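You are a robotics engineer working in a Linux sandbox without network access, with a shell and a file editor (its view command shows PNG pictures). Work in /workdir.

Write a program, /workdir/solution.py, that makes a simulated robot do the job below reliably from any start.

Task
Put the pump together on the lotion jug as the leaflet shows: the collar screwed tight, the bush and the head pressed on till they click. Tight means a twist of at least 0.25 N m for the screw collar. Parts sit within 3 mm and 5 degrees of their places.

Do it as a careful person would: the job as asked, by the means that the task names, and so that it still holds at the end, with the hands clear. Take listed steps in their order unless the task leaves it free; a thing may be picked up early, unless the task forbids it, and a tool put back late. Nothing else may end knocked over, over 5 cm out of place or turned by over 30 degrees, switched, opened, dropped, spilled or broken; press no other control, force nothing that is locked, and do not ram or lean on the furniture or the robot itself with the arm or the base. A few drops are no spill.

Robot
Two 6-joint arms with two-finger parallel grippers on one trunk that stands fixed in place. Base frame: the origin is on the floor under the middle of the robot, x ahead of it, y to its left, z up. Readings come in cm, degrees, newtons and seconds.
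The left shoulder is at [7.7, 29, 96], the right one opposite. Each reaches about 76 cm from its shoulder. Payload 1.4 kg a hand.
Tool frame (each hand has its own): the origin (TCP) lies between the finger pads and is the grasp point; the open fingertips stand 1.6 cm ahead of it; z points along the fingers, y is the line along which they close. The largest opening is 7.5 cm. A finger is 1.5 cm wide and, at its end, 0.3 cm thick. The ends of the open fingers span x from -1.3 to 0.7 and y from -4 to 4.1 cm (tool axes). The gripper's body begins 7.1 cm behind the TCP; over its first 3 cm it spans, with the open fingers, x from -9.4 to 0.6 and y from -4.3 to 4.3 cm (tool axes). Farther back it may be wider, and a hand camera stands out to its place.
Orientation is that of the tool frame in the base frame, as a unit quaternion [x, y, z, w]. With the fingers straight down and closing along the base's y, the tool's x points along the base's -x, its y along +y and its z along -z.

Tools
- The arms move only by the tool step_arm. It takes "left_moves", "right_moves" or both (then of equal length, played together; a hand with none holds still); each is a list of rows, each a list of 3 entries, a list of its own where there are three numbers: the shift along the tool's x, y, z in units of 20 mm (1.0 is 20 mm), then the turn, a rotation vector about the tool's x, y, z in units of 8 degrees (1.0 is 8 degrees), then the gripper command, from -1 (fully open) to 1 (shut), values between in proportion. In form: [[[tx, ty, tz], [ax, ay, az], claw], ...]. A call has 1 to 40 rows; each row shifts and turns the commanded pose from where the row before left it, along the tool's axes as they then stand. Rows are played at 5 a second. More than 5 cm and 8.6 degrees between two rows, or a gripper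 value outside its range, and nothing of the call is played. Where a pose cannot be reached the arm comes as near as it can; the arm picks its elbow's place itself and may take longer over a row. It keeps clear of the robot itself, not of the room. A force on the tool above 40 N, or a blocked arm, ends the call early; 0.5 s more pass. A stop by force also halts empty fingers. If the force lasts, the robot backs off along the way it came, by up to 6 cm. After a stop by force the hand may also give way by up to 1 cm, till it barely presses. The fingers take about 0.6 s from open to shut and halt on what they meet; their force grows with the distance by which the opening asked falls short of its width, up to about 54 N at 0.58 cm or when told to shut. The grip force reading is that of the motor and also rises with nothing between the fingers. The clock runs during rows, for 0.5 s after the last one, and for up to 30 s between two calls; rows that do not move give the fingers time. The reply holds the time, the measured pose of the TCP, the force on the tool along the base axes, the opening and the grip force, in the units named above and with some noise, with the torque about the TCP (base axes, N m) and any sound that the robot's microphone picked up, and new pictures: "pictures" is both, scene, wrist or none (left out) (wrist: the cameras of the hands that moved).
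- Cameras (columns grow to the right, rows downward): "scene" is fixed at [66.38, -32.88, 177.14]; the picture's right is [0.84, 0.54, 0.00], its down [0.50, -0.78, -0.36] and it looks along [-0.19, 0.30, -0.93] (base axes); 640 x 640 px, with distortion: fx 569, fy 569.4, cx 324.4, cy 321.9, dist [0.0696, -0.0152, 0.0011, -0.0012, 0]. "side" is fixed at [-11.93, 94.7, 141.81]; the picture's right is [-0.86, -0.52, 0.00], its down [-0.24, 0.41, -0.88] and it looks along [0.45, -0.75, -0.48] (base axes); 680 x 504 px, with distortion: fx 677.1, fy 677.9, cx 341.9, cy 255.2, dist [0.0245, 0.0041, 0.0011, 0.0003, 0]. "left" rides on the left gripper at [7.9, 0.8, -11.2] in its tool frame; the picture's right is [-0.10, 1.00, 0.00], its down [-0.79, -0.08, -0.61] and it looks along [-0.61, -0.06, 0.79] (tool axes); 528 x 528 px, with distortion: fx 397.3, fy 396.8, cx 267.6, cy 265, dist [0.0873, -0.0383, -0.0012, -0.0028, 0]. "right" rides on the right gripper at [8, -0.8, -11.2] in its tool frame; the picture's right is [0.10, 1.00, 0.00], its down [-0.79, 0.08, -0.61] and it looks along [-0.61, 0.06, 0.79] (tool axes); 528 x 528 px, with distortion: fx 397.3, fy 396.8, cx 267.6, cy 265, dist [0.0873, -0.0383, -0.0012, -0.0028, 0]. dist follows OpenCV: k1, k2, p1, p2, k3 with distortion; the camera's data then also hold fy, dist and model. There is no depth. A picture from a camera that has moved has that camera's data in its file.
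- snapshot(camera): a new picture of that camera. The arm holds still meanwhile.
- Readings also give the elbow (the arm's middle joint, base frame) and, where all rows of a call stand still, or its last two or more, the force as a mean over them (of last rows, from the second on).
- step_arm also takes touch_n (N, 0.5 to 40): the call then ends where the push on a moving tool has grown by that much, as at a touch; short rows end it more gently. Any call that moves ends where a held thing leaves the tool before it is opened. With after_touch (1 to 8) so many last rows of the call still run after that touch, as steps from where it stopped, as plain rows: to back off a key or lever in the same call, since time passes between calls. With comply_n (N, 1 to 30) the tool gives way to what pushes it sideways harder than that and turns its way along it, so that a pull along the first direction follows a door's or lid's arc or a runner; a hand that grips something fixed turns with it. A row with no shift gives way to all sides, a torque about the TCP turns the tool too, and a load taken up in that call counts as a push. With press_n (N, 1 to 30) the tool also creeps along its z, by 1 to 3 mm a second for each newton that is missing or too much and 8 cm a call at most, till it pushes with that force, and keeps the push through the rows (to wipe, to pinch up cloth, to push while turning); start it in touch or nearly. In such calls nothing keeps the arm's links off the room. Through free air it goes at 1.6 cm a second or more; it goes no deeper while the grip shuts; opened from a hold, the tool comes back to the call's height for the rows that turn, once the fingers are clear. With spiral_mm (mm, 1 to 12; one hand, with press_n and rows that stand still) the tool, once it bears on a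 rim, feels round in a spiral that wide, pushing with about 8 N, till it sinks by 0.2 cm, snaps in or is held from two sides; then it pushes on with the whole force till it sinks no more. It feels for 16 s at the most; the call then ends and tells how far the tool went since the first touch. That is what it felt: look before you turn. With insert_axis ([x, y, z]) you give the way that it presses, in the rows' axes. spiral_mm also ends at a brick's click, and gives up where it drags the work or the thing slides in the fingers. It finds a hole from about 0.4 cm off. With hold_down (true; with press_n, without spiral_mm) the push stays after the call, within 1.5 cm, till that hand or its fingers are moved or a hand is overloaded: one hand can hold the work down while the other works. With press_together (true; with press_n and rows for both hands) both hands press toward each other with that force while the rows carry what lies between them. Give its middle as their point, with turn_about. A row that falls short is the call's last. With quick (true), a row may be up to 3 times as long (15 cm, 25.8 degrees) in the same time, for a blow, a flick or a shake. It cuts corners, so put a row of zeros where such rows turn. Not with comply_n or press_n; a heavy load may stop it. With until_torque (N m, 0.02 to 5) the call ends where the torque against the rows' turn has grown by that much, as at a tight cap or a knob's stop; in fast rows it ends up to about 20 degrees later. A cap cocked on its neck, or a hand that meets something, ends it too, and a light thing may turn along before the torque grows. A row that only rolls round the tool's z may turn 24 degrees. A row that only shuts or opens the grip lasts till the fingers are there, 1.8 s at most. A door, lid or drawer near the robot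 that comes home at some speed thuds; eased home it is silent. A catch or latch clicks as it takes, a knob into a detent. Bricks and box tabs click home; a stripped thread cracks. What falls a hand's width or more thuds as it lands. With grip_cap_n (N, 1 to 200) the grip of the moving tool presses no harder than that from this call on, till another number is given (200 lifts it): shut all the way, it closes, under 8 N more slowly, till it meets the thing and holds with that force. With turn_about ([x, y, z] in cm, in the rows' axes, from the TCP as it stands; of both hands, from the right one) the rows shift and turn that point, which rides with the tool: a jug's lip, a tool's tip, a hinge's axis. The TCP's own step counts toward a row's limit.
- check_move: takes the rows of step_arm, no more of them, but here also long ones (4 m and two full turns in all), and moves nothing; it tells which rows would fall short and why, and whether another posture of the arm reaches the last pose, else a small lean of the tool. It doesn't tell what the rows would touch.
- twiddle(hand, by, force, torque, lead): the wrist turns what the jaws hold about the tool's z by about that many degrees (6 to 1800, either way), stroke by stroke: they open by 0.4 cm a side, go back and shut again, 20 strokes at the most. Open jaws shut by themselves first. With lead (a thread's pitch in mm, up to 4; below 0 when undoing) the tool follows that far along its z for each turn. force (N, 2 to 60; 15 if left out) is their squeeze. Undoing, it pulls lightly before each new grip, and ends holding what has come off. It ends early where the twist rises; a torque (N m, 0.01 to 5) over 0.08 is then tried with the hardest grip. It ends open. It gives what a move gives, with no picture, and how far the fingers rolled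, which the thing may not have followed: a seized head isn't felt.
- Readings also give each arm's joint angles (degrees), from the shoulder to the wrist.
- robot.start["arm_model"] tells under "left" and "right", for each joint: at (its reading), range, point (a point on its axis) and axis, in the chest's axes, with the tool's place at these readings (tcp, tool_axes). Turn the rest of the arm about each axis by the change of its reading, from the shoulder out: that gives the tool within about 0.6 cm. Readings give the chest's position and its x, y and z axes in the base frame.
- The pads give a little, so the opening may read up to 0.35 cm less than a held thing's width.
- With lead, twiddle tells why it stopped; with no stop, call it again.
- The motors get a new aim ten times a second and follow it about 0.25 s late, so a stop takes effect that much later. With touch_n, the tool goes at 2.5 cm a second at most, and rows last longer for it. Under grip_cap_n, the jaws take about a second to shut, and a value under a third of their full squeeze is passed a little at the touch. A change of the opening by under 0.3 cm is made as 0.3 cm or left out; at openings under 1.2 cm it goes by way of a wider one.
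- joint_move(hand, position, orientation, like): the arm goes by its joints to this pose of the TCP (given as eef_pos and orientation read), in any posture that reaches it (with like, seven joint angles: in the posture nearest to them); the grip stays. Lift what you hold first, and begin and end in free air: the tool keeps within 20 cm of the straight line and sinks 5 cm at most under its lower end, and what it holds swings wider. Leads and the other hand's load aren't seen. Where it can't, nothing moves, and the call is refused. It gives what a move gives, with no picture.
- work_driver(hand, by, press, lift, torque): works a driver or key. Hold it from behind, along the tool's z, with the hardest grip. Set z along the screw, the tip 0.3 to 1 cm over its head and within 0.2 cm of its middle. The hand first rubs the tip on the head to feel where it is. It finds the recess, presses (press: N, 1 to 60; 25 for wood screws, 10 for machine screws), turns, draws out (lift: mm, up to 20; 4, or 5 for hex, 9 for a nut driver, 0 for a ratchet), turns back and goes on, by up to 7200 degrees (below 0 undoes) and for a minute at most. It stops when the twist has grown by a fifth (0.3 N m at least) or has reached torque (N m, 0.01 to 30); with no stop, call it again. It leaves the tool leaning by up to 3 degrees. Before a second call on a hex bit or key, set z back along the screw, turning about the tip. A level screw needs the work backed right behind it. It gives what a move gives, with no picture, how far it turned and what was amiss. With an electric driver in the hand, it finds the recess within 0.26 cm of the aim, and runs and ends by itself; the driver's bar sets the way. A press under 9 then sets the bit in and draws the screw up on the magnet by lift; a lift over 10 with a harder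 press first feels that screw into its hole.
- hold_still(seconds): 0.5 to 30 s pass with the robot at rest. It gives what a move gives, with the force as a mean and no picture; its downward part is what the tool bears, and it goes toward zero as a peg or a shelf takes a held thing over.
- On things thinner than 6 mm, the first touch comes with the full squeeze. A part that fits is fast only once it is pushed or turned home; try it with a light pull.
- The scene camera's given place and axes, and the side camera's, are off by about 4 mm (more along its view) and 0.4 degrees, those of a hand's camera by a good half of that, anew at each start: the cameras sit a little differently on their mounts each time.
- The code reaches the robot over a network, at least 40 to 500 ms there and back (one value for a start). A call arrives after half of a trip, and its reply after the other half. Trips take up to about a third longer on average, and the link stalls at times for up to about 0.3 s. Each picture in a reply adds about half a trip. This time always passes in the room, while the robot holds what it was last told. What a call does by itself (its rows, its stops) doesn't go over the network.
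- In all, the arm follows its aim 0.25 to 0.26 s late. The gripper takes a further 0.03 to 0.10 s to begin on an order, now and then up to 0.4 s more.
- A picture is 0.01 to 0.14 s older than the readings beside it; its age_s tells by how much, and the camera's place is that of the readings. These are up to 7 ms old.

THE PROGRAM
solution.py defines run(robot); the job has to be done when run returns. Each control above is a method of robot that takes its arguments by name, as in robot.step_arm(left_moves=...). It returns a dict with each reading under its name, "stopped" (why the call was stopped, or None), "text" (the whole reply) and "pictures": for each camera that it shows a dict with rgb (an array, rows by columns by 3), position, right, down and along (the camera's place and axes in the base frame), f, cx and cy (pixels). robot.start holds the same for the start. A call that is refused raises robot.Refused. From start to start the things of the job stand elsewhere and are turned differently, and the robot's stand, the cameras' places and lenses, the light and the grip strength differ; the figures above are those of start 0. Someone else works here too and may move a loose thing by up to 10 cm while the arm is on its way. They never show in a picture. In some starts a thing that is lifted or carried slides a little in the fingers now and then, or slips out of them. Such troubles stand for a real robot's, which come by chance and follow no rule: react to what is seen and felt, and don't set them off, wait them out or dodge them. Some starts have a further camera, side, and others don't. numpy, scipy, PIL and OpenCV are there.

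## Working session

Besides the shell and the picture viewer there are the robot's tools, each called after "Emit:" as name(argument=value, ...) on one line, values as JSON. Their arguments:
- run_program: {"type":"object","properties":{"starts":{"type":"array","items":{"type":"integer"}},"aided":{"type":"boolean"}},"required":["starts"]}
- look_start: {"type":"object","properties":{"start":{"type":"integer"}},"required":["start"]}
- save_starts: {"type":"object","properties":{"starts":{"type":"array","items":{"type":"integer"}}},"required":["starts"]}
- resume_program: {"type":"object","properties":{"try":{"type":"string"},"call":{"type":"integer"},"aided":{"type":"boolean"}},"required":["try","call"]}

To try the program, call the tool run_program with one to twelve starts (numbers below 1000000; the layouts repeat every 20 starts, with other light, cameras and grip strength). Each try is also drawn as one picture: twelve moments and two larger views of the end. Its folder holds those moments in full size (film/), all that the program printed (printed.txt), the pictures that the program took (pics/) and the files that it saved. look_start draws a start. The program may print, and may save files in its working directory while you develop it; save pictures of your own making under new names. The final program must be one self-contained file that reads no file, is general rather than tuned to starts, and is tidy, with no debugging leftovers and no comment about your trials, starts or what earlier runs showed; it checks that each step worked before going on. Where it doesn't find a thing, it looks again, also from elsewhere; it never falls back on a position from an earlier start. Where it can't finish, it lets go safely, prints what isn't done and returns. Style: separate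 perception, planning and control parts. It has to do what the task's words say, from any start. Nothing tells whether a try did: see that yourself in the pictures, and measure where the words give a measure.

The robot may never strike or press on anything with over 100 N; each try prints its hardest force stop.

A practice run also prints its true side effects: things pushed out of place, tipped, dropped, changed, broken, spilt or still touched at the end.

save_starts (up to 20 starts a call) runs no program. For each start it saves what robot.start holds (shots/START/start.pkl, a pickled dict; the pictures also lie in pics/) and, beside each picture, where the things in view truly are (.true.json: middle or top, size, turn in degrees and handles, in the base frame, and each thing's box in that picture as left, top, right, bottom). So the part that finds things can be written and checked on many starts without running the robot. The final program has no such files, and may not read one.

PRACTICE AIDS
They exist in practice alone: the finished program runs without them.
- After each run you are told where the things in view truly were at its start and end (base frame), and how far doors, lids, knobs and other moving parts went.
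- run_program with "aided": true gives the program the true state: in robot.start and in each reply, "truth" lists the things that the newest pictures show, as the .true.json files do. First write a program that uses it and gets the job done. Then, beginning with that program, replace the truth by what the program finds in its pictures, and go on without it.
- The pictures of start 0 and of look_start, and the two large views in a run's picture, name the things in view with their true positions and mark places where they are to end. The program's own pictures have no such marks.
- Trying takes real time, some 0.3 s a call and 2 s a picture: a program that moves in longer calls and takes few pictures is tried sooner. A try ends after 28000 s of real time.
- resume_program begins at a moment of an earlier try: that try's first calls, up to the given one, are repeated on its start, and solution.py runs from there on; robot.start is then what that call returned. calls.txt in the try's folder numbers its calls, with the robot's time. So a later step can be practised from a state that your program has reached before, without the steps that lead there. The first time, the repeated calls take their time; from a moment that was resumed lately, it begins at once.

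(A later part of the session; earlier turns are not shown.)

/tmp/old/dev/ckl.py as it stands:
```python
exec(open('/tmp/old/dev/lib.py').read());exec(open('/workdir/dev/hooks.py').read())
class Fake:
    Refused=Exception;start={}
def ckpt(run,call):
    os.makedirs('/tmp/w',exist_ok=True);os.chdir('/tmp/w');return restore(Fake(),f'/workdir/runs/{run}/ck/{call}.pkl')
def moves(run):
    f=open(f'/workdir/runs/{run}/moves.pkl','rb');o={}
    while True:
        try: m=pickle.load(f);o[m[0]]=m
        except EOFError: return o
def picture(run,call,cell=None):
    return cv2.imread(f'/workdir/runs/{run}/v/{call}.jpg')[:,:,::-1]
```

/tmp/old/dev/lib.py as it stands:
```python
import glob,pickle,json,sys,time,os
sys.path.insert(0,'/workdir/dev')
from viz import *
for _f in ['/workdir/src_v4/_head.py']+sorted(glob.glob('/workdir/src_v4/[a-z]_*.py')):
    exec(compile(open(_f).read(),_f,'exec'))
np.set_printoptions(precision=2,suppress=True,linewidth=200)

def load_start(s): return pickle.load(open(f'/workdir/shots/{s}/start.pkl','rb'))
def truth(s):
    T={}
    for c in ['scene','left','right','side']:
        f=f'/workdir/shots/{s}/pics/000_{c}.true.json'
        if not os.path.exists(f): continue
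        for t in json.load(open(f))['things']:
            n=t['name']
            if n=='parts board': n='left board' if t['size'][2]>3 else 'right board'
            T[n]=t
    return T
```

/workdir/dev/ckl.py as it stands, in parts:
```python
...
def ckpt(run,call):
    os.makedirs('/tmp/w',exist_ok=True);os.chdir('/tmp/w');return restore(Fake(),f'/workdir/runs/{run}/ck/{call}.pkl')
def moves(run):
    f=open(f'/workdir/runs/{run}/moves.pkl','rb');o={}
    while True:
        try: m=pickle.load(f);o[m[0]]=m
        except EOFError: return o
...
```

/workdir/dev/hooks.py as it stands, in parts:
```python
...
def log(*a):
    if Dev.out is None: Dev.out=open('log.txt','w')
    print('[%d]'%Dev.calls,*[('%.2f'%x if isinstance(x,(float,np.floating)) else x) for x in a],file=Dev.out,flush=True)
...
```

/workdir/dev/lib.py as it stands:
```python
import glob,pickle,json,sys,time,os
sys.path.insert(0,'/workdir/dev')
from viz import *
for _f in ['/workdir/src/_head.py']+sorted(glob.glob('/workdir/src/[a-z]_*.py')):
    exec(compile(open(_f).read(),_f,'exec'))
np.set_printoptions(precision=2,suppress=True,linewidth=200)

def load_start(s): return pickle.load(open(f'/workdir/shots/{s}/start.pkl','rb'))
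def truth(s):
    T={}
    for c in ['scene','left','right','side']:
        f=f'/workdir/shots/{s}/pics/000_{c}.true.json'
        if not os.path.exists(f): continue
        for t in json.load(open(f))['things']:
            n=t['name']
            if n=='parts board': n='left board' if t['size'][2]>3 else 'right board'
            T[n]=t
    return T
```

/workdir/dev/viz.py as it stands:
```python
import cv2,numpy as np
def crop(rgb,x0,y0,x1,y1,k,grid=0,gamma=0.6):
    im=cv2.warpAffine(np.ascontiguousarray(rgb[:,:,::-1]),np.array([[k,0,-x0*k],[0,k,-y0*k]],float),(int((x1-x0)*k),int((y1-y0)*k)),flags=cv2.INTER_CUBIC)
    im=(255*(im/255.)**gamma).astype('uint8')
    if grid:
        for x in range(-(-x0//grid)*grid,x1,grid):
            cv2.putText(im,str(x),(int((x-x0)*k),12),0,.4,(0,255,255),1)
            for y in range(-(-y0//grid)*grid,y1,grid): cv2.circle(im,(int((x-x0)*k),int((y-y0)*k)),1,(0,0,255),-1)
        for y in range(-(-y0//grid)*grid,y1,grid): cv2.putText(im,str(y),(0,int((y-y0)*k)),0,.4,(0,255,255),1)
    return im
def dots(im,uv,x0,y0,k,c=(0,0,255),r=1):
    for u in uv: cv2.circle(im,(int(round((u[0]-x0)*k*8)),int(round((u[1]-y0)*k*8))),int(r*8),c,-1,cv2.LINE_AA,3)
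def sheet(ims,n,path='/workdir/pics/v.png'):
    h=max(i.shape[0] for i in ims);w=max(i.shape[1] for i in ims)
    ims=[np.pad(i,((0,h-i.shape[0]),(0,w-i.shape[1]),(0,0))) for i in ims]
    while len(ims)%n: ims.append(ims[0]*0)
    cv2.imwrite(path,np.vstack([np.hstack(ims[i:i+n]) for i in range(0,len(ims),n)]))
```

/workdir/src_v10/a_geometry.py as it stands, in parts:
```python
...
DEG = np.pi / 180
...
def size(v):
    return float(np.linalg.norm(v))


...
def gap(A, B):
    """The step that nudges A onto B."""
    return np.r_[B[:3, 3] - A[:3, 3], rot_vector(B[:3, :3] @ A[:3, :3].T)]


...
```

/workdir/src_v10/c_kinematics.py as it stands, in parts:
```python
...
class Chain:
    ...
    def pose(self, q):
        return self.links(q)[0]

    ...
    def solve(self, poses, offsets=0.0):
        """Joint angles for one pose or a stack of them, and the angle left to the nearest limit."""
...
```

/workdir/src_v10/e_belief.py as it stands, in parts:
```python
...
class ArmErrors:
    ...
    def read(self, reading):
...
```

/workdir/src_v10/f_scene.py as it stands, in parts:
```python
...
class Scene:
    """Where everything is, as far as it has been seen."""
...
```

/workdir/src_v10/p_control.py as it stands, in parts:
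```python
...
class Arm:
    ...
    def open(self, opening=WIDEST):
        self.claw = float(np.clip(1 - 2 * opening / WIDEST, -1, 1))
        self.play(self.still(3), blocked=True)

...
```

```bash
cd /workdir; for d in runs/0{31,34,39,45,49}_start{259,279,299,339,419}; do if [ -f $d/log.txt ]; then echo "== $d"; grep -A9 "\] steel ball On" $d/log.txt | cut -c1-200 | head -12; fi; done 2>&1 | tail -70; cat dev/rp.py; cat dev/ckl.py
```

```text
== runs/031_start259
[133] steel ball OnJug l 4.9 60/27>-40/50 h7.9 w1.4
[133] CHECKPOINT before take steel ball 133 real 325 cpu 54
[137]   look left left board 0.95/4/87, leaflet 0.85/5/72, steel ball 0.84/1/57
[139]   look left left board 0.98/4/77, leaflet 0.72/4/17, steel ball 0.80/2/68
[141]   look left left board 0.97/2/75, leaflet 0.93/3/23, steel ball 0.70/2/73
[142] grasp error [ 0.    0.12 -0.23  0.1  -0.06 -0.3 ]
[143] opening 1.28 1.40
[145]   look left left board 1.00/10/76, leaflet 0.73/0/42, steel ball 0.61/2/71
[145] steel ball OnJug l 0.5 ->-40/50 h7.9 w1.4
[145] CHECKPOINT before put_on steel ball 145 real 337 cpu 55
[148]   look left right board 0.88/1/183, leaflet 0.55/2/117, leaflet 0.85/10/119, jug? 0.46/5/290, jug? 0.45/2/291, gasket 0.74/4/161, barrel 0.79/9/320, steel ball 0.68/0/76, bush? 0.32/1/37
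[149]   look right left board 0.75/1/320, leaflet 0.70/15/244, jug 0.55/4/320, jug 0.55/1/320, gasket 0.92/2/92, barrel 0.55/1/281, steel ball 0.64/3/30
== runs/034_start279
[72] steel ball OnJug l 5.6 100/18>-40/50 h7.9 w1.4
[72] CHECKPOINT before take steel ball 72 real 230 cpu 36
[76]   look left left board 0.85/11/126, steel ball 0.41/0/56, steel ball 0.65/0/62
[78]   look left left board 0.90/4/103, steel ball 0.53/2/77, steel ball 0.64/0/75
[80]   look left left board 0.95/0/80, steel ball 0.42/0/77, steel ball 0.57/0/79
[81] grasp error [ 0.02  0.06  0.08 -0.05 -0.12  0.24]
[82] opening 1.27 1.40
[84]   look left left board 0.93/1/87, steel ball 0.69/0/69
[84] steel ball OnJug l 0.5 ->-40/50 h7.9 w1.4
[84] CHECKPOINT before put_on steel ball 84 real 242 cpu 37
[87]   look left right board 0.89/0/178, leaflet 0.94/1/117, jug? 0.45/2/297, jug? 0.47/1/292, gasket 0.80/1/177, barrel 0.49/4/320, steel ball 0.78/2/69, bush? 0.36/1/42
[88]   look right holder? 0.84/1/19, left board 0.74/3/320, leaflet 0.65/4/320, jug 0.57/1/320, jug 0.58/0/320, gasket? 0.61/2/83, barrel? 0.44/2/273, steel ball 0.56/2/31
== runs/039_start299
[76] steel ball OnJug l 5.5 100/18>-40/50 h7.9 w1.4
[76] CHECKPOINT before take steel ball 76 real 266 cpu 46
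[80]   look left left board 0.90/7/117, steel ball 0.66/1/56
[82]   look left left board 0.77/5/107, steel ball 0.71/3/66
[84]   look left left board 0.87/1/80, steel ball 0.11/0/58, steel ball 0.85/5/84
[84] SETBACK steel ball the steel ball does not lie as it seemed to
[87] steel ball OnJug l 4.2 50/50>-40/50 h7.9 w1.4
[87] CHECKPOINT before take steel ball 87 real 280 cpu 49
[90]   look left left board 0.82/4/149, leaflet 0.50/3/40, leaflet 1.00/6/41, steel ball 0.21/0/49, steel ball 0.94/1/48
[92]   look left left board 0.75/3/156, leaflet 0.92/1/28, steel ball 0.88/1/50
[94]   look left left board 0.67/2/162, leaflet 0.88/1/21, steel ball 0.63/1/52
[95] grasp error [-0.07  0.19  0.01  0.33 -0.04 -0.09]
== runs/045_start339
[89] steel ball OnJug l 6.7 90/18>-40/50 h7.9 w1.4
[89] CHECKPOINT before take steel ball 89 real 276 cpu 47
[93]   look left left board 0.86/3/84, leaflet 0.01/0/32, leaflet 1.00/1/14, steel ball 0.68/0/62
[95]   look left left board 0.89/3/83, leaflet? 1.00/0/12, steel ball 0.71/0/72
[97]   look left left board 0.92/3/69, leaflet? 1.00/5/13, steel ball? 0.31/0/63, steel ball? 0.46/1/61
[98] grasp error [-1.5   0.32 -0.58  0.99  3.6  -0.37]
[99] opening 0.00 1.40
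[99] SETBACK steel ball the fingers did not shut on the steel ball
[103] steel ball OnJug l 7.5 100/18>-40/50 h7.9 w1.4
[103] CHECKPOINT before take steel ball 103 real 294 cpu 49
[106]   look left left board 0.81/4/129, steel ball! 0.13/0/61, steel ball! 0.64/16/28
[106] SETBACK steel ball the steel ball is not where it was
== runs/049_start419
[85] steel ball OnJug l 6.7 90/18>-40/50 h7.9 w1.4
[85] CHECKPOINT before take steel ball 85 real 260 cpu 45
[89]   look left left board 0.93/0/84, leaflet? 0.00/0/26, leaflet? 1.00/2/13, steel ball 0.75/3/56
[91]   look left left board 0.89/5/92, leaflet? 0.03/0/21, leaflet? 1.00/2/11, steel ball 0.73/1/69
[93]   look left left board 0.81/1/93, leaflet? 0.03/0/14, leaflet? 1.00/2/9, steel ball 0.62/0/70
[94] grasp error [-0.15  0.09 -0.06  0.36  0.45  0.08]
[95] opening 1.27 1.40
[97]   look left left board 0.89/2/89, leaflet? 0.04/0/26, leaflet? 1.00/2/13, steel ball 0.69/1/65
[97] steel ball OnJug l 0.5 ->-40/50 h7.9 w1.4
[97] CHECKPOINT before put_on steel ball 97 real 273 cpu 46
[100]   look left right board 0.89/2/190, leaflet 0.93/3/119, jug 0.53/2/314, jug 0.53/1/320, gasket 0.86/2/168, barrel 0.88/7/320, steel ball 0.59/0/63, steel ball 0.56/1/70, bush? 0.32/0/37
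[101]   look right holder? 0.69/2/16, left board 0.75/4/320, leaflet 0.72/6/239, jug 0.56/1/320, jug 0.57/0/320, gasket 0.94/1/101, barrel 0.62/1/282, steel ball 0.62/2/31
# offline replay of a run's replies from a checkpoint: cell=replay(run,ck,name,until)
exec(open('/workdir/dev/ckl.py').read())
import re,ast,glob,json
class Stop(BaseException): pass
class Tape:
    Refused=type('R',(Exception,),{});start={}
    def __init__(s,run,until):
        s.lines={int(re.match(r'\[(\d+)\]',l)[1]):l for l in open(f'/workdir/runs/{run}/replies.txt',errors='replace') if l.startswith('[')}
        s.pics=[p for p in sorted(glob.glob(f'/workdir/runs/{run}/pics/*.png'),key=lambda p:int(os.path.basename(p).split('_')[0])) if '/000_' not in p];s.until=until
    def step_arm(s,**k):
        n=Dev.calls+1
        if n>s.until or n not in s.lines: raise Stop(n)
        l=s.lines[n];l=l[l.index('}')+2:];r={'text':l,'stopped':None}
        for f in l.split(' | '):
            a,_,b=f.partition(': ')
            try: r[a]=ast.literal_eval(b.strip())
            except Exception:
                if a=='heard': r[a]=b.strip()
                elif a.startswith('stopped'): r['stopped']=f
        return r
    def snapshot(s,camera):
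        n=Dev.calls+1
        if n>s.until or n in s.lines: raise Stop(n)
        p=s.pics[n-1-sum(c<n for c in s.lines)];assert camera in p,(n,camera,p)
        return {'pictures':{camera:dict(json.load(open(p[:-3]+'json')),rgb=cv2.imread(p)[:,:,::-1])}}
def replay(run,ck,name,until):
    os.makedirs('/tmp/w',exist_ok=True);os.chdir('/tmp/w');cell=restore(Tape(run,until),f'/workdir/runs/{run}/ck/{ck}.pkl')
    try: fit_part(cell,name)
    except (Stop,Impasse) as e: print('replay ends',repr(e))
    return cell
exec(open('/workdir/dev/lib.py').read());exec(open('/workdir/dev/hooks.py').read())
class Fake:
    Refused=Exception;start={}
def ckpt(run,call):
    os.makedirs('/tmp/w',exist_ok=True);os.chdir('/tmp/w');return restore(Fake(),f'/workdir/runs/{run}/ck/{call}.pkl')
def moves(run):
    f=open(f'/workdir/runs/{run}/moves.pkl','rb');o={}
    while True:
        try: m=pickle.load(f);o[m[0]]=m
        except EOFError: return o
def picture(run,call,cell=None):
    return cv2.imread(f'/workdir/runs/{run}/v/{call}.jpg')[:,:,::-1]
```

```bash
cd /workdir; cat dev/show.py; python - <<'E'
import cv2,numpy as np,pickle
rows=[]
for run,calls in (('034_start279',(76,78,80,84)),('039_start299',(80,82,84,90)),('045_start339',(93,95,97,106)),('049_start419',(89,91,93,97))):
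    r=[]
    for c in calls:
        im=cv2.imread(f'runs/{run}/v/{c}.jpg');src,d=pickle.load(open(f'runs/{run}/v/{c}.pkl','rb'))
        im=cv2.resize(im[110:270,185:345],(400,400),interpolation=cv2.INTER_CUBIC)
        for n,(ok,p) in d.items():
            for x,y in p: cv2.circle(im,(int((x+.5-185)*2.5),int((y+.5-110)*2.5)),1,(0,255,0) if ok else (0,0,255),-1)
        cv2.putText(im,f'{run} {c}',(2,14),0,.5,(0,255,255));r.append(im)
    rows.append(np.hstack(r))
cv2.imwrite('pics/v.png',np.vstack(rows))
E
```

```text
# usage: show.py RUN [-k scale] [-b x0,y0,x1,y1] [-n cols] [-raw] calls...
import sys,glob,pickle;sys.path.insert(0,'/workdir/dev')
from viz import *
a=sys.argv[1:];run=glob.glob('/workdir/runs/*%s'%a.pop(0))[0] if not a[0].startswith('/') else a.pop(0)
k=1.3;b=(130,40,410,330);n=3;raw=False;ims=[]
while a:
    x=a.pop(0)
    if x=='-k': k=float(a.pop(0))
    elif x=='-b': b=tuple(map(int,a.pop(0).split(',')))
    elif x=='-n': n=int(a.pop(0))
    elif x=='-raw': raw=True
    elif x=='-dots': raw=False
    else:
        im=crop(cv2.imread(f'{run}/v/{x}.jpg')[:,:,::-1],*b,k);src,d=pickle.load(open(f'{run}/v/{x}.pkl','rb'))
        if not raw:
            for nm,(ok,uv) in d.items(): dots(im,uv,b[0],b[1],k,(0,255,0) if ok else (0,255,255) if ok is None else (0,0,255),0.5)
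        cv2.putText(im,x+' '+src,(2,12),0,.45,(255,255,255),1);ims.append(im)
sheet(ims,min(n,len(ims)))
```

View /workdir/pics/v.png

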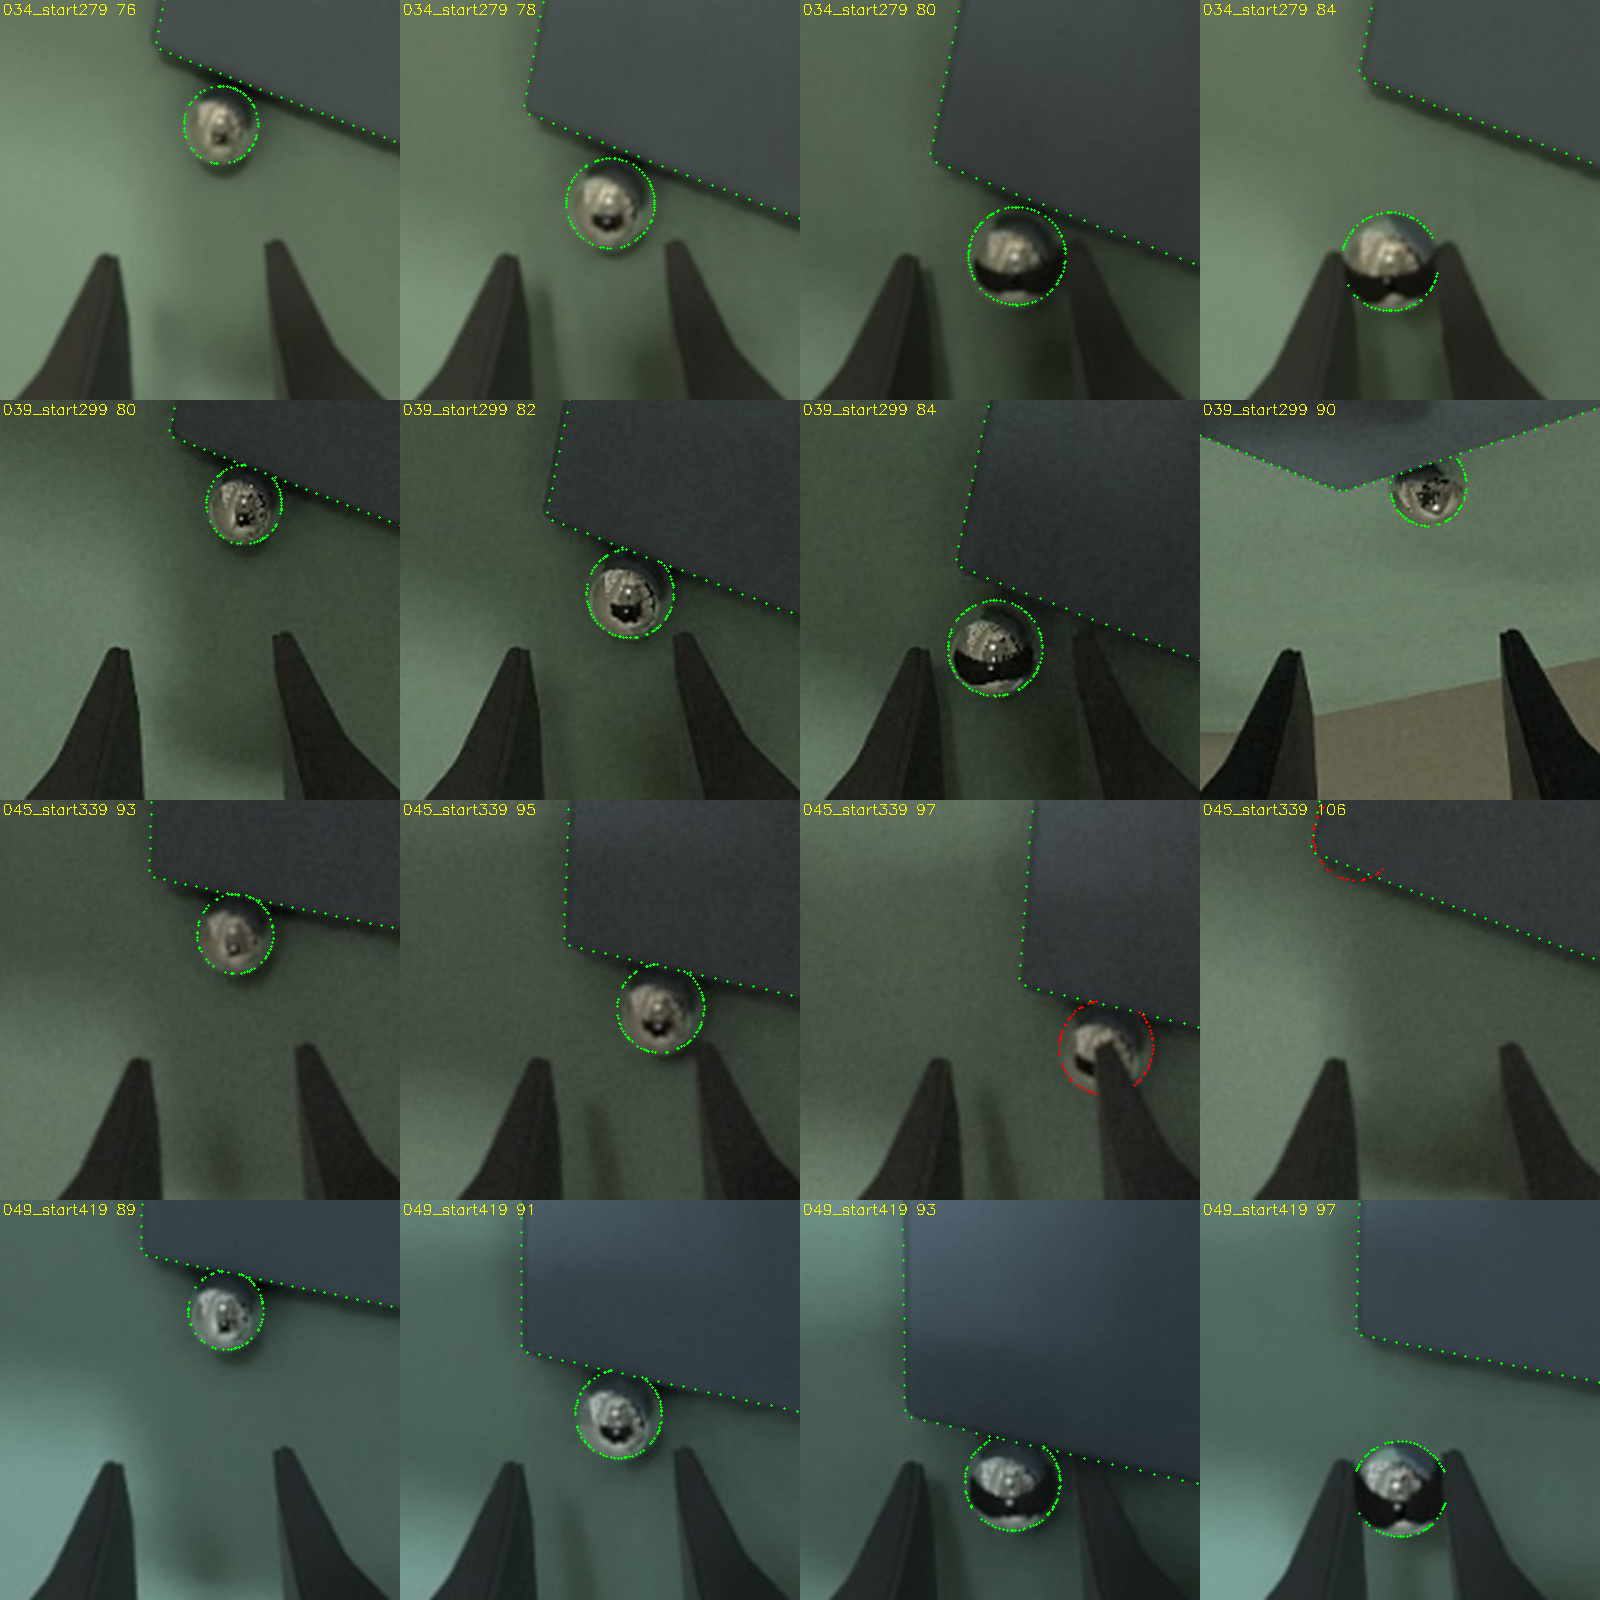

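```bash
cd /workdir; cat src/c_kinematics.py; OMP_NUM_THREADS=1 python - <<'E'
exec(open('/workdir/dev/ckl.py').read())
np.set_printoptions(precision=2,suppress=True,linewidth=200)
for run,ck,calls in (('034_start279',72,range(73,83)),('039_start299',76,range(77,95)),('045_start339',89,range(90,100)),('049_start419',85,range(86,96))):
    cell=ckpt(run,ck);M=moves(run);print(run)
    ch=cell.scene.arms['left'].chain
    print('limits',ch.limits/DEG)
    for c in calls:
        if c in M and M[c][1]=='left':
            _,h,g,aim,q,rows,o,st=M[c]
            e=gap(ch.pose(g[1]),ch.pose(q))
            print(c,'goal',g[1]/DEG,'dq',(g[1]-g[0])/DEG,'err',(q-g[1])/DEG,'xyz',e[:3],'room %.1f'%(ch.solve(ch.pose(g[1]))[1]/DEG))
E
```

```text
# ======================================================================================
# Geometry: the arms
# ======================================================================================

HANDS = ("left", "right")
JOINTS = [0, 1, 3, 4, 5, 6]
ACROSS = np.array([0.0, 1.0, 0.0])
TIGHTEST_ELBOW = 156 * DEG      # beyond this the wrist comes too near the shoulder
FARTHEST_ACROSS = 71 * DEG      # beyond this the arm comes too near the trunk
CAMERA_PLACE = np.array([8.0, 0.0, -11.2, 1.0])
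SHOULDER_GAP = 10.0             # how far the hand's camera has to keep from the upright through the shoulder
ROOM_PER_CM = 4.5 * DEG         # what spare reach is worth, against a joint's spare travel


def other(hand):
    return HANDS[hand == "left"]


def tool_pose(reply, hand):
    return frame(reply[hand + "_eef_pos"], Rotation.from_quat(reply[hand + "_orientation"]).as_matrix())


def pointing(azimuth, lean):
    """The tool's frame with the fingers down, swung toward the azimuth by the lean."""
    return spin(azimuth) @ spin(-lean, ACROSS) @ np.diag([-1.0, 1, -1, 1])


class Chain:
    """An arm's kinematics as its motors know them: a yaw, three pitches, a sway and a roll."""

    def __init__(self, model, chest):
        self.zero = np.array(model["at"])[JOINTS] * DEG
        self.limits = np.array(model["range"])[JOINTS].T * DEG
        self.limits[1, [0, 2]] = np.minimum(self.limits[1, [0, 2]], [FARTHEST_ACROSS, TIGHTEST_ELBOW])
        self.points = apply(chest, np.array(model["point"])[JOINTS])
        self.axes = unit(np.array(model["axis"])[JOINTS]) @ chest[:3, :3].T
        self.tool = chest @ frame(model["tcp"], Rotation.from_matrix(np.array(model["tool_axes"]).T).as_matrix())
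        self.base = self.points[0]
        self.cross = np.array([skew(axis) for axis in self.axes])
        self.cross2 = self.cross @ self.cross
        self.plane = frame(self.base, rot(UP * turn_onto(UP, ACROSS, self.axes[1])))
        reach = np.linalg.lstsq(self.axes[4:].T * [1, -1], self.points[5] - self.points[4], rcond=None)[0]
        self.wrist = self.points[4] + reach[0] * self.axes[4]

    def links(self, q):
        """The tool's pose, and a point on and the direction of each joint's axis."""
        angle = (q - self.zero)[:, None, None]
        steps = np.tile(np.eye(4), (6, 1, 1))
        steps[:, :3, :3] += np.sin(angle) * self.cross + (1 - np.cos(angle)) * self.cross2
        steps[:, :3, 3] = self.points - np.einsum("nij,nj->ni", steps[:, :3, :3], self.points)
        for i in range(1, 6):
            steps[i] = steps[i - 1] @ steps[i]
        rotations = steps[:, :3, :3]
        return (steps[5] @ self.tool, np.einsum("nij,nj->ni", rotations, self.points) + steps[:, :3, 3],
                np.einsum("nij,nj->ni", rotations, self.axes))

    def pose(self, q):
        return self.links(q)[0]

    def jacobian(self, q):
        pose, points, axes = self.links(q)
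        return np.hstack([np.cross(axes, pose[:3, 3] - points), axes]).T

    def solve(self, poses, offsets=0.0):
        """Joint angles for one pose or a stack of them, and the angle left to the nearest limit."""
        moved = inv(self.plane) @ poses @ inv(self.tool)
        wrist = moved[..., :3, :3] @ self.wrist + moved[..., :3, 3]
        yaw = np.arctan2(wrist[..., 1], wrist[..., 0])
        turned = turns(UP, -yaw) @ moved[..., :3, :3] @ self.plane[:3, :3]
        sway_axis, roll_axis = self.axes[4:] @ self.plane[:3, :3]
        aim = turned @ roll_axis
        sway = np.arcsin(np.clip(aim[..., 1], -1, 1)) - np.arcsin(roll_axis[1])
        sway = sway * np.sign(np.cross(sway_axis, roll_axis)[1])
        pitch = turn_onto(ACROSS, turns(sway_axis, sway) @ roll_axis, aim)
        rest = turns(sway_axis, -sway) @ turns(ACROSS, -pitch) @ turned
        roll = turn_onto(roll_axis, sway_axis, rest @ sway_axis)

        spots = apply(inv(self.plane), [*self.points[1:4], self.wrist]) @ [1, 0, -1j]
        upper, fore, last = np.diff(spots)
        span = np.hypot(wrist[..., 0], wrist[..., 1]) - 1j * wrist[..., 2] - spots[0] - last * np.exp(1j * pitch)
        cosine = (np.abs(span) ** 2 - abs(upper) ** 2 - abs(fore) ** 2) / (2 * abs(upper * fore))
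        bend = np.arccos(np.clip(cosine, -1, 1))
        elbow = bend - np.angle(fore / upper)
        shoulder = np.angle(span / (upper + fore * np.exp(1j * elbow)))
        changes = [yaw * self.axes[0, 2], shoulder, elbow, pitch - shoulder - elbow, sway, roll]
        q = wrap(self.zero + np.stack(changes, -1) - offsets)
        room = np.minimum(q - self.limits[0], self.limits[1] - q).min(-1)
        camera = poses[..., :2, :] @ CAMERA_PLACE - self.base[:2]
        spare = np.minimum(abs(upper) + abs(fore) - np.abs(span) - 0.2, np.linalg.norm(camera, axis=-1) - SHOULDER_GAP)
        return q, np.minimum(room, spare * ROOM_PER_CM)
034_start279
limits [[-148.  -88.    2.  -88.    2. -118.]
 [  71.  118.  156.   88.  178.  118.]]
75 goal [ 2.46 58.3  58.89 42.95 94.89 98.82] dq [-38.76  20.22 -56.92 100.01  12.15 102.86] err [-0.06 -0.34  0.49 -0.57 -0.42  0.35] xyz [ 0.09 -0.06  0.17] room 16.8
77 goal [ 1.94 63.86 56.   40.83 94.74 98.33] dq [-0.47  6.1  -3.59 -1.64  0.1  -0.84] err [-0.03  0.09 -0.47 -0.21 -0.28  0.11] xyz [ 0.3  -0.06  0.23] room 14.7
79 goal [ 1.78 67.02 53.68 39.8  94.68 98.23] dq [-0.15  3.33 -2.26 -0.69  0.08 -0.08] err [ 0.01  0.32 -0.83 -0.31 -0.16 -0.02] xyz [ 0.44 -0.07  0.21] room 13.0
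81 goal [ 1.82 67.16 53.28 40.04 94.67 98.17] dq [ 0.01 -0.05  0.39  0.29  0.   -0.03] err [ 0.06  0.18 -0.22  0.15 -0.01 -0.19] xyz [-0.03 -0.07 -0.09] room 12.7
039_start299
limits [[-148.  -88.    2.  -88.    2. -118.]
 [  71.  118.  156.   88.  178.  118.]]
79 goal [ 2.41 58.41 58.77 42.99 94.8  98.62] dq [-37.94  19.97 -58.26 103.13  13.22 102.44] err [-0.15  0.24 -0.9   0.1  -0.35  0.07] xyz [0.35 0.03 0.3 ] room 16.8
81 goal [ 2.27 63.92 55.54 40.99 94.74 98.36] dq [-0.07  4.85 -1.42 -2.68  0.13 -0.45] err [-0.07 -0.32  0.58 -0.93 -0.22 -0.06] xyz [0.17 0.   0.14] room 14.3
83 goal [ 2.09 67.46 52.73 40.41 94.7  98.21] dq [-0.22  3.37 -2.26 -0.23 -0.15 -0.15] err [-0.05  0.09 -0.44 -0.9  -0.13 -0.18] xyz [ 0.54 -0.01  0.31] room 12.4
86 goal [ 2.56 58.99 58.02 42.53 94.67 98.29] dq [ 0.33 -9.02  6.61  2.43  0.1   0.32] err [ 0.13  0.43 -0.28  0.43 -0.06  0.24] xyz [-0.14 -0.14 -0.32] room 16.2
89 goal [ 18.27  65.05  54.49  34.65 136.09  55.04] dq [ 15.53   5.88  -3.76  -8.08  41.45 -43.61] err [ 0.2  -0.22 -0.36  0.53 -0.18 -0.2 ] xyz [-0.   -0.25  0.32] room 13.6
91 goal [ 15.89  68.89  52.32  30.95 135.25  52.02] dq [-2.56  3.62 -1.02 -4.53 -0.76 -2.84] err [-0.11 -0.19 -0.31  0.07  0.02  0.05] xyz [0.19 0.07 0.35] room 12.1
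93 goal [ 14.4   71.67  49.56  29.76 134.64  50.29] dq [-1.38  2.74 -2.15 -1.16 -0.71 -1.51] err [-0.09 -0.39  0.52 -0.71 -0.14 -0.21] xyz [0.12 0.04 0.18] room 10.3
045_start339
limits [[-148.  -88.    2.  -88.    2. -118.]
 [  71.  118.  156.   88.  178.  118.]]
92 goal [ 1.33 61.08 54.32 44.88 91.47 87.97] dq [-39.85  21.33 -62.53 107.09   7.94  91.5 ] err [-0.18 -0.66  1.19 -1.09 -0.18  0.29] xyz [0.06 0.13 0.14] room 13.5
94 goal [ 1.35 66.14 51.33 42.73 91.52 88.01] dq [ 0.07  5.7  -4.19 -0.97  0.31 -0.38] err [ 0.19 -0.21 -0.19 -0.59 -0.18  0.13] xyz [ 0.38 -0.26  0.41] room 11.5
96 goal [ 1.61 69.71 48.34 42.25 91.51 88.04] dq [ 0.01  3.62 -2.47 -0.18  0.28 -0.14] err [ 0.03 -0.48 -0.67 -1.33 -0.3  -0.22] xyz [ 0.99 -0.14  1.08] room 9.6
98 goal [ 1.69 69.7  48.46 42.23 91.52 88.07] dq [0.03 0.27 1.03 1.35 0.43 0.12] err [-0.04  0.2  -0.4  -3.44 -0.69  0.73] xyz [ 1.52 -0.2   0.62] room 9.7
049_start419
limits [[-148.  -88.    2.  -88.    2. -118.]
 [  71.  118.  156.   88.  178.  118.]]
88 goal [ 1.12 60.55 54.99 44.5  91.34 87.91] dq [-39.37  22.18 -61.3  103.79   9.84  91.36] err [-0.21 -0.26 -0.22  0.05 -0.23  0.07] xyz [0.17 0.14 0.39] room 13.9
90 goal [ 1.31 66.21 51.32 42.82 91.37 87.85] dq [ 0.39  5.81 -3.23 -2.06  0.28 -0.15] err [ 0.14 -0.31  0.3  -0.8  -0.1  -0.02] xyz [ 0.25 -0.18  0.25] room 11.4
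92 goal [ 1.48 69.79 48.36 42.22 91.37 87.91] dq [-0.02  3.92 -3.33  0.04  0.07 -0.03] err [ 0.04 -0.13  0.06 -0.43  0.09  0.03] xyz [ 0.19 -0.02  0.15] room 9.6
94 goal [ 1.44 69.74 48.41 42.3  91.37 87.86] dq [-0.14  0.1  -0.14  0.47 -0.13 -0.1 ] err [-0.08 -0.09  0.22 -0.62 -0.36  0.01] xyz [ 0.16 -0.03  0.08] room 9.6
```

```bash
cd /workdir; grep -E "^\[(92|94|96|98)\]" runs/045_start339/replies.txt | cut -c1-700
```

```text
[92] step_arm {'left_moves': 33, 'pictures': 'none'} time: 205.2 | left_eef_pos: [63.76, 24.85, 81.05] | left_orientation: [-0.68, 0.712, -0.116, 0.133] | left_force: [1.6, -0.5, 1.3] | left_mean force: [-2.39, -0.02, 0.36] | left_ft_torque: [-0.01, 0.06, -0.04] | left_grip_width: 2.09 | left_grasp_force: 0.1 | left_joint angles: [1.1, 60.3, 0.0, 55.7, 43.6, 91.2, 88.3] | left_elbow: [30.91, 29.5, 109.1] | right_eef_pos: [28.55, -44.18, 100.09] | right_orientation: [0.133, 0.989, -0.004, 0.071] | right_force: [-1.1, 0.6, -0.8] | right_mean force: [-1.07, 0.62, -0.97] | right_ft_torque: [-0.01, -0.02, -0.02] | right_grip_width: 1.71 | right_grasp_force: 0.1 | right_joint angles: [-31.4, 1.0, 
[94] step_arm {'left_moves': 9, 'pictures': 'none'} time: 207.9 | left_eef_pos: [64.95, 24.44, 78.36] | left_orientation: [-0.676, 0.714, -0.119, 0.136] | left_force: [-6.0, 0.1, 0.1] | left_mean force: [-5.73, 0.3, 0.91] | left_ft_torque: [-0.01, 0.05, 0.03] | left_grip_width: 2.09 | left_grasp_force: 0.0 | left_joint angles: [1.5, 65.9, 0.0, 51.1, 42.3, 91.3, 88.1] | left_elbow: [32.1, 29.3, 106.81] | right_eef_pos: [28.55, -44.18, 100.09] | right_orientation: [0.133, 0.989, -0.004, 0.071] | right_force: [0.0, 0.6, -0.8] | right_mean force: [-0.78, 0.58, -1.05] | right_ft_torque: [0.01, -0.04, 0.02] | right_grip_width: 1.71 | right_grasp_force: 0.1 | right_joint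 angles: [-31.4, 1.0, 0.0, 9
[96] step_arm {'left_moves': 13, 'pictures': 'none'} time: 211.3 | left_eef_pos: [66.06, 24.27, 77.24] | left_orientation: [-0.672, 0.715, -0.128, 0.144] | left_force: [-1.0, 0.6, 10.6] | left_mean force: [-4.62, 1.15, 8.44] | left_ft_torque: [0.05, 0.15, 0.0] | left_grip_width: 2.05 | left_grasp_force: 0.1 | left_joint angles: [1.6, 69.2, 0.0, 47.7, 40.9, 91.2, 87.9] | left_elbow: [32.68, 29.29, 105.4] | right_eef_pos: [28.55, -44.19, 100.1] | right_orientation: [0.133, 0.989, -0.004, 0.071] | right_force: [-1.2, -0.1, -0.5] | right_mean force: [-0.69, 0.62, -0.57] | right_ft_torque: [0.0, -0.01, -0.04] | right_grip_width: 1.71 | right_grasp_force: 0.0 | right_joint angles: [-31.4, 1.0, 0.0
[98] step_arm {'left_moves': 10, 'pictures': 'none'} time: 214.2 | left_eef_pos: [66.53, 24.13, 76.73] | left_orientation: [-0.676, 0.708, -0.138, 0.147] | left_force: [5.4, 0.8, 9.7] | left_mean force: [3.76, 1.19, 9.19] | left_ft_torque: [-0.03, 0.1, 0.01] | left_grip_width: 2.05 | left_grasp_force: 0.1 | left_joint angles: [1.6, 69.8, 0.0, 48.2, 38.7, 90.8, 88.8] | left_elbow: [32.8, 29.21, 105.1] | right_eef_pos: [28.54, -44.18, 100.1] | right_orientation: [0.133, 0.989, -0.004, 0.071] | right_force: [-0.7, 0.7, -0.4] | right_mean force: [-0.79, 0.66, -0.44] | right_ft_torque: [-0.01, -0.03, -0.01] | right_grip_width: 1.71 | right_grasp_force: 0.0 | right_joint angles: [-31.4, 1.1, 0.0, 
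```

```bash
cd /workdir; cat > /tmp/takes.py <<'E'
exec(open('/workdir/dev/ckl.py').read())
import re,glob
np.set_printoptions(precision=2,suppress=True,linewidth=200)
R=[]
for d in sorted(glob.glob('/workdir/runs/0[345]*')):
    run=os.path.basename(d)
    if int(run[:3])<34 or not os.path.exists(d+'/moves.pkl') or not os.path.exists(d+'/log.txt'): continue
    L=open(d+'/log.txt',errors='replace').read().split('\n');M=moves(run)
    ck=sorted(glob.glob(d+'/ck/*.pkl'))
    if not ck: continue
    st=pickle.load(open(ck[0],'rb'));sc=Scene(st['start'])
    for i,l in enumerate(L):
        m=re.match(r'\[(\d+)\] CHECKPOINT before take (.*?) \d+ real',l)
        if not m: continue
        looks=[];ge=None;out='ok'
        for l2 in L[i+1:i+16]:
            if 'CHECKPOINT' in l2: break
            n=re.match(r'\[(\d+)\]',l2)
            if not n: continue
            n=int(n[1])
            if '  look' in l2 and ge is None: looks.append(n)
            if 'grasp error' in l2: ge=np.array(re.findall(r'-?\d+\.\d*',l2.split('error')[1]),float)
            if 'SETBACK' in l2: out=l2.split('SETBACK')[1][:70];break
        looks=sorted(set(looks))
        if len(looks)<3 or any(k-1 not in M for k in looks[:3]): continue
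        E=[];J=[]
        for k in looks[:3]:
            _,h,g,aim,q,rows,o,s=M[k-1];ch=sc.arms[h].chain
            T=ch.pose(g[1]);E.append(T[:3,:3].T@(ch.pose(q)[:3,3]-T[:3,3]));J.append((g[0],g[1],q,aim))
        R.append(dict(run=run,call=int(m[1]),name=m[2],E=np.array(E),ge=ge,out=out,J=np.array(J),T=T,hand=h))
pickle.dump(R,open('/tmp/takes.pkl','wb'))
E_=np.array([r['E'] for r in R]);print(len(R))
for k in range(3): print('stage',k,'mean',E_[:,k].mean(0),'sd',E_[:,k].std(0),'p95',np.percentile(abs(E_[:,k]),95,0),'p99',np.percentile(abs(E_[:,k]),99,0))
for a in range(3): print('axis',a,'slope',np.polyfit(E_[:,1,a],E_[:,2,a],1),'corr',np.corrcoef(E_[:,1,a],E_[:,2,a])[0,1])
for r in R:
    g=None if r['ge'] is None else r['T'][:3,:3].T@r['ge'][:3]
    if r['out']!='ok' or g is not None and size(g)>0.38 or abs(r['E'][2,1])>0.4: print(r['run'],r['call'],r['name'],r['E'][1],r['E'][2],g,r['out'])
E
OMP_NUM_THREADS=1 python /tmp/takes.py
```

```text
1114
stage 0 mean [-0.02 -0.01 -0.03] sd [0.23 0.18 0.14] p95 [0.43 0.34 0.28] p99 [0.57 0.44 0.37]
stage 1 mean [-0.06  0.01  0.04] sd [0.16 0.13 0.11] p95 [0.33 0.26 0.24] p99 [0.47 0.35 0.35]
stage 2 mean [-0.05 -0.    0.03] sd [0.14 0.12 0.1 ] p95 [0.3  0.22 0.21] p99 [0.42 0.32 0.34]
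axis 0 slope [ 0.33 -0.03] corr 0.3586572425191333
axis 1 slope [ 0.15 -0.  ] corr 0.1655728144090891
axis 2 slope [0.34 0.02] corr 0.3637037234494278
034_start260 405 clip [ 0.    0.03 -0.02] [-0.13  0.01 -0.06] [-0.42  0.16 -0.23] ok
034_start261 435 blue ball [0.01 0.33 0.07] [0.2  0.02 0.09] [0.38 0.01 0.05] ok
034_start265 42 barrel [0.02 0.12 0.13] [-0.05 -0.03  0.07] [0.2  0.58 0.52]  barrel the fingers did not shut on the barrel
034_start265 56 barrel [-0.15  0.07  0.09] [-0.08 -0.06  0.12] [ 0.06  0.01 -0.12]  barrel stopped in row 6 (left hand): the held thing left the tool; th
034_start269 60 barrel [0.01 0.11 0.03] [ 0.05 -0.05  0.01] [-0.03 -0.1   0.06]  barrel the fingers did not shut on the barrel
034_start269 96 steel ball [-0.19 -0.08  0.01] [-0.24 -0.04  0.06] [ 0.29 -0.29  0.01] ok
034_start271 144 piston [ 0.09 -0.11  0.19] [ 0.13 -0.04  0.16] [-0.37  0.06 -0.11] ok
034_start271 363 blue ball [ 0.15 -0.05  0.3 ] [0.19 0.07 0.15] None  blue ball the blue ball is not where it was
034_start271 400 clip [-0.1   0.15 -0.  ] [-0.1  -0.13 -0.06] [-0.12  0.1   0.  ]  clip the fingers did not shut on the clip
034_start271 418 clip [-0.18  0.02 -0.09] [ 0.06 -0.15 -0.12] [ 0.06 -0.15 -0.02]  clip the fingers did not shut on the clip
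034_start278 104 spring [-0.3  -0.24 -0.  ] [-0.2   0.07  0.04] [-0.53 -0.38 -0.08] ok
034_start279 72 steel ball [ 0.09 -0.35 -0.12] [ 0.12 -0.48 -0.06] [-0.06 -0.05 -0.06] ok
039_start282 255 collar [-0.01 -0.17  0.07] [ 0.12 -0.11 -0.6 ] [-0.11  0.11  0.58] ok
039_start283 52 gasket [-0.08 -0.05 -0.07] [-0.29  0.07 -0.27] [-0.38  0.08 -0.18] ok
039_start289 403 clip [-0.13  0.    0.04] [-0.06 -0.13  0.09] [ 0.08 -0.25  0.29] ok
039_start291 51 barrel [-0.29  0.3  -0.01] [-0.27  0.52 -0.04] [-0.31  0.26 -0.22] ok
039_start291 417 clip [-0.04  0.25 -0.02] [ 0.25  0.25 -0.04] [-0.12  0.22 -0.04]  clip the fingers did not shut on the clip
039_start292 464 head [-0.11 -0.15  0.02] [ 0.1  -0.16  0.11] [ 0.25 -0.36  0.22] ok
039_start295 478 head [-0.07 -0.04  0.07] [0.01 0.1  0.07] [0.22 0.46 0.1 ] ok
039_start299 76 steel ball [ 0.01 -0.2  -0.07] [ 0.07 -0.61 -0.11] None  steel ball the steel ball does not lie as it seemed to
042_start305 467 clip [-0.05 -0.03  0.11] [-0.    0.    0.19] [-0.43 -0.12 -0.23] ok
042_start305 498 head [0.01 0.06 0.02] [0.   0.13 0.  ] [ 0.36  0.13 -0.06] ok
042_start308 45 barrel [-0.34 -0.15 -0.06] [-0.18 -0.08  0.09] [ 0.73 -0.56  0.01] ok
042_start311 109 barrel [ 0.01  0.13 -0.15] [-0.23  0.3   0.02] [ 0.24 -0.22  0.27] ok
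042_start311 457 blue ball [-0.06  0.45  0.52] [0.35 0.2  0.08] None  blue ball the blue ball is not where it was
042_start313 360 clip [ 0.26 -0.02 -0.06] [-0.26  0.21 -0.07] [ 0.38 -0.14  0.17] ok
042_start316 54 barrel [-0.13  0.04 -0.04] [0.12 0.14 0.22] [0.23 0.27 0.25] ok
042_start322 251 collar [-0.04 -0.06  0.1 ] [-0.02 -0.08 -0.46] [0.06 0.06 0.47] ok
044_start323 48 barrel [-0.14 -0.06  0.09] [-0.11 -0.04  0.23] [-0.43 -0.01 -0.15] ok
044_start325 41 barrel [ 0.01 -0.15  0.12] [-0.2  -0.29  0.09] [-0.56 -0.09 -0.08] ok
044_start326 76 steel ball [0.06 0.01 0.1 ] [ 0.03 -0.09 -0.08] [-0.17 -0.23 -0.28] ok
044_start329 62 barrel [ 0.21 -0.03  0.16] [0.06 0.02 0.1 ] [-0.01 -0.04 -0.08]  barrel the fingers did not shut on the barrel
044_start331 46 barrel [ 0.05  0.07 -0.08] [-0.14  0.25  0.12] [-0.22  0.27 -0.3 ] ok
044_start331 472 head [ 0.07 -0.    0.09] [0.06 0.16 0.26] [ 0.   -0.27 -0.28] ok
044_start332 426 clip [-0.16  0.   -0.11] [-0.4   0.18 -0.09] [-0.4   0.11 -0.16] ok
044_start333 44 barrel [-0.17 -0.32 -0.09] [-0.06 -0.24  0.07] [-0.18 -0.16 -0.42] ok
044_start334 72 barrel [-0.01 -0.16 -0.09] [ 0.14 -0.04  0.03] [-0.09 -0.04 -0.05]  barrel the fingers did not shut on the barrel
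044_start334 85 barrel [ 0.11 -0.21  0.07] [ 0.15 -0.07  0.03] [ 0.21  0.09 -0.01]  barrel the fingers did not shut on the barrel
045_start335 40 barrel [0.37 0.11 0.26] [ 0.13 -0.04  0.21] [-0.52  0.02 -0.02] ok
045_start335 118 spring [0.1  0.06 0.24] [0.1  0.03 0.19] [-0.61  0.05 -0.02] ok
045_start335 241 collar [-0.21  0.09  0.11] [-0.05  0.06  0.19] [ 0.38 -0.08 -0.05] ok
045_start335 402 clip [0.05 0.11 0.14] [0.04 0.09 0.22] [-0.25 -0.15 -0.29] ok
045_start336 76 barrel [ 0.   -0.17  0.12] [ 0.03 -0.13  0.02] [ 0.14 -0.42  0.08] ok
045_start338 273 collar [-0.33  0.05 -0.1 ] [-0.07 -0.29  0.03] [-0.44 -0.13 -0.06] ok
045_start339 89 steel ball [ 0.22 -0.51 -0.26] [ 0.05 -1.3  -0.68] [-0.22  1.62  0.04]  steel ball the fingers did not shut on the steel ball
045_start340 44 barrel [-0.15  0.03 -0.04] [-0.15  0.    0.01] [-0.11 -0.07 -0.03]  barrel stopped in row 7 (left hand): the held thing left the tool; th
045_start341 236 collar [ 0.04  0.07 -0.08] [-0.13  0.03 -0.07] [-0.38 -0.12 -0.14] ok
045_start348 429 head [ 0.05  0.11 -0.09] [-0.18  0.21 -0.02] [ 0.5  -0.19  0.06] ok
045_start351 55 barrel [-0.19  0.02 -0.13] [-0.13 -0.01 -0.02] [ 0.39 -0.51  0.12] ok
045_start351 426 clip [ 0.12  0.31 -0.03] [-0.21  0.09  0.06] [-0.03  0.14 -0.06]  clip the fingers did not shut on the clip
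045_start351 445 clip [-0.02 -0.25  0.03] [-0.03 -0.16 -0.08] [ 0.08 -0.38  0.16] ok
045_start353 124 piston [-0.27 -0.03 -0.18] [ 0.27  0.1  -0.  ] [0.37 0.08 0.14] ok
047_start358 71 steel ball [-0.2  -0.27 -0.03] [-0.35  0.12  0.16] [-0.11 -0.14 -0.09]  steel ball the steel ball is not in the fingers as it was
047_start362 237 collar [-0.12 -0.06  0.07] [-0.12 -0.11 -0.5 ] [0.15 0.12 0.49] ok
047_start371 478 head [-0.32 -0.17 -0.01] [-0.32  0.07 -0.01] [ 0.41 -0.06 -0.05] ok
049_start411 127 steel ball [-0.26 -0.15 -0.03] [-0.2   0.01 -0.04] [ 0.18 -0.34  0.2 ] ok
049_start411 506 head [0.07 0.4  0.28] [0.14 0.41 0.25] [0.16 0.16 0.21] ok
049_start413 161 bush [-0.17  0.2  -0.12] [-0.26  0.11  0.03] [-0.39  0.02 -0.15] ok
049_start422 241 collar [-0.    0.04  0.07] [ 0.07 -0.12 -0.65] [-0.06  0.16  0.63] ok
050_start420 456 clip [-0.69  0.41 -0.11] [-0.38  0.17  0.08] None  clip the clip does not lie as it seemed to
050_start420 467 clip [-0.03  0.21  0.25] [-0.3   0.38  0.28] [-0.25 -0.22 -0.34] ok
050_start423 93 steel ball [-0.29 -0.16 -0.22] [-0.18 -0.02 -0.08] None  steel ball the steel ball does not lie as it seemed to
050_start425 418 clip [-0.2   0.09  0.04] [-0.58  0.18  0.12] [-0.48 -0.03 -0.2 ] ok
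050_start431 415 clip [-0.16  0.07 -0.  ] [-0.12 -0.01  0.11] None  clip the clip does not lie as it seemed to
050_start451 92 steel ball [-0.11 -0.03 -0.04] [ 0.06 -0.14  0.15] [ 0.03 -0.3   0.37] ok
050_start471 53 barrel [-0.23  0.1   0.08] [0.08 0.3  0.03] [ 0.15 -0.57  0.18] ok
050_start471 93 steel ball [ 0.09 -0.27  0.43] [ 0.18 -0.19  0.21] [ 0.17 -0.48  0.25]  steel ball the fingers did not shut on the steel ball
050_start471 108 steel ball [ 0.03 -0.19  0.01] [ 0.12 -0.   -0.5 ] [-0.06  0.02  0.46] ok
050_start471 406 clip [-0.4   0.02 -0.  ] [0.29 0.36 0.03] None  clip the clip does not lie as it seemed to
050_start491 54 barrel [-0.14  0.04 -0.25] [-0.17  0.08 -0.11] [-0.35  0.16 -0.05] ok
```

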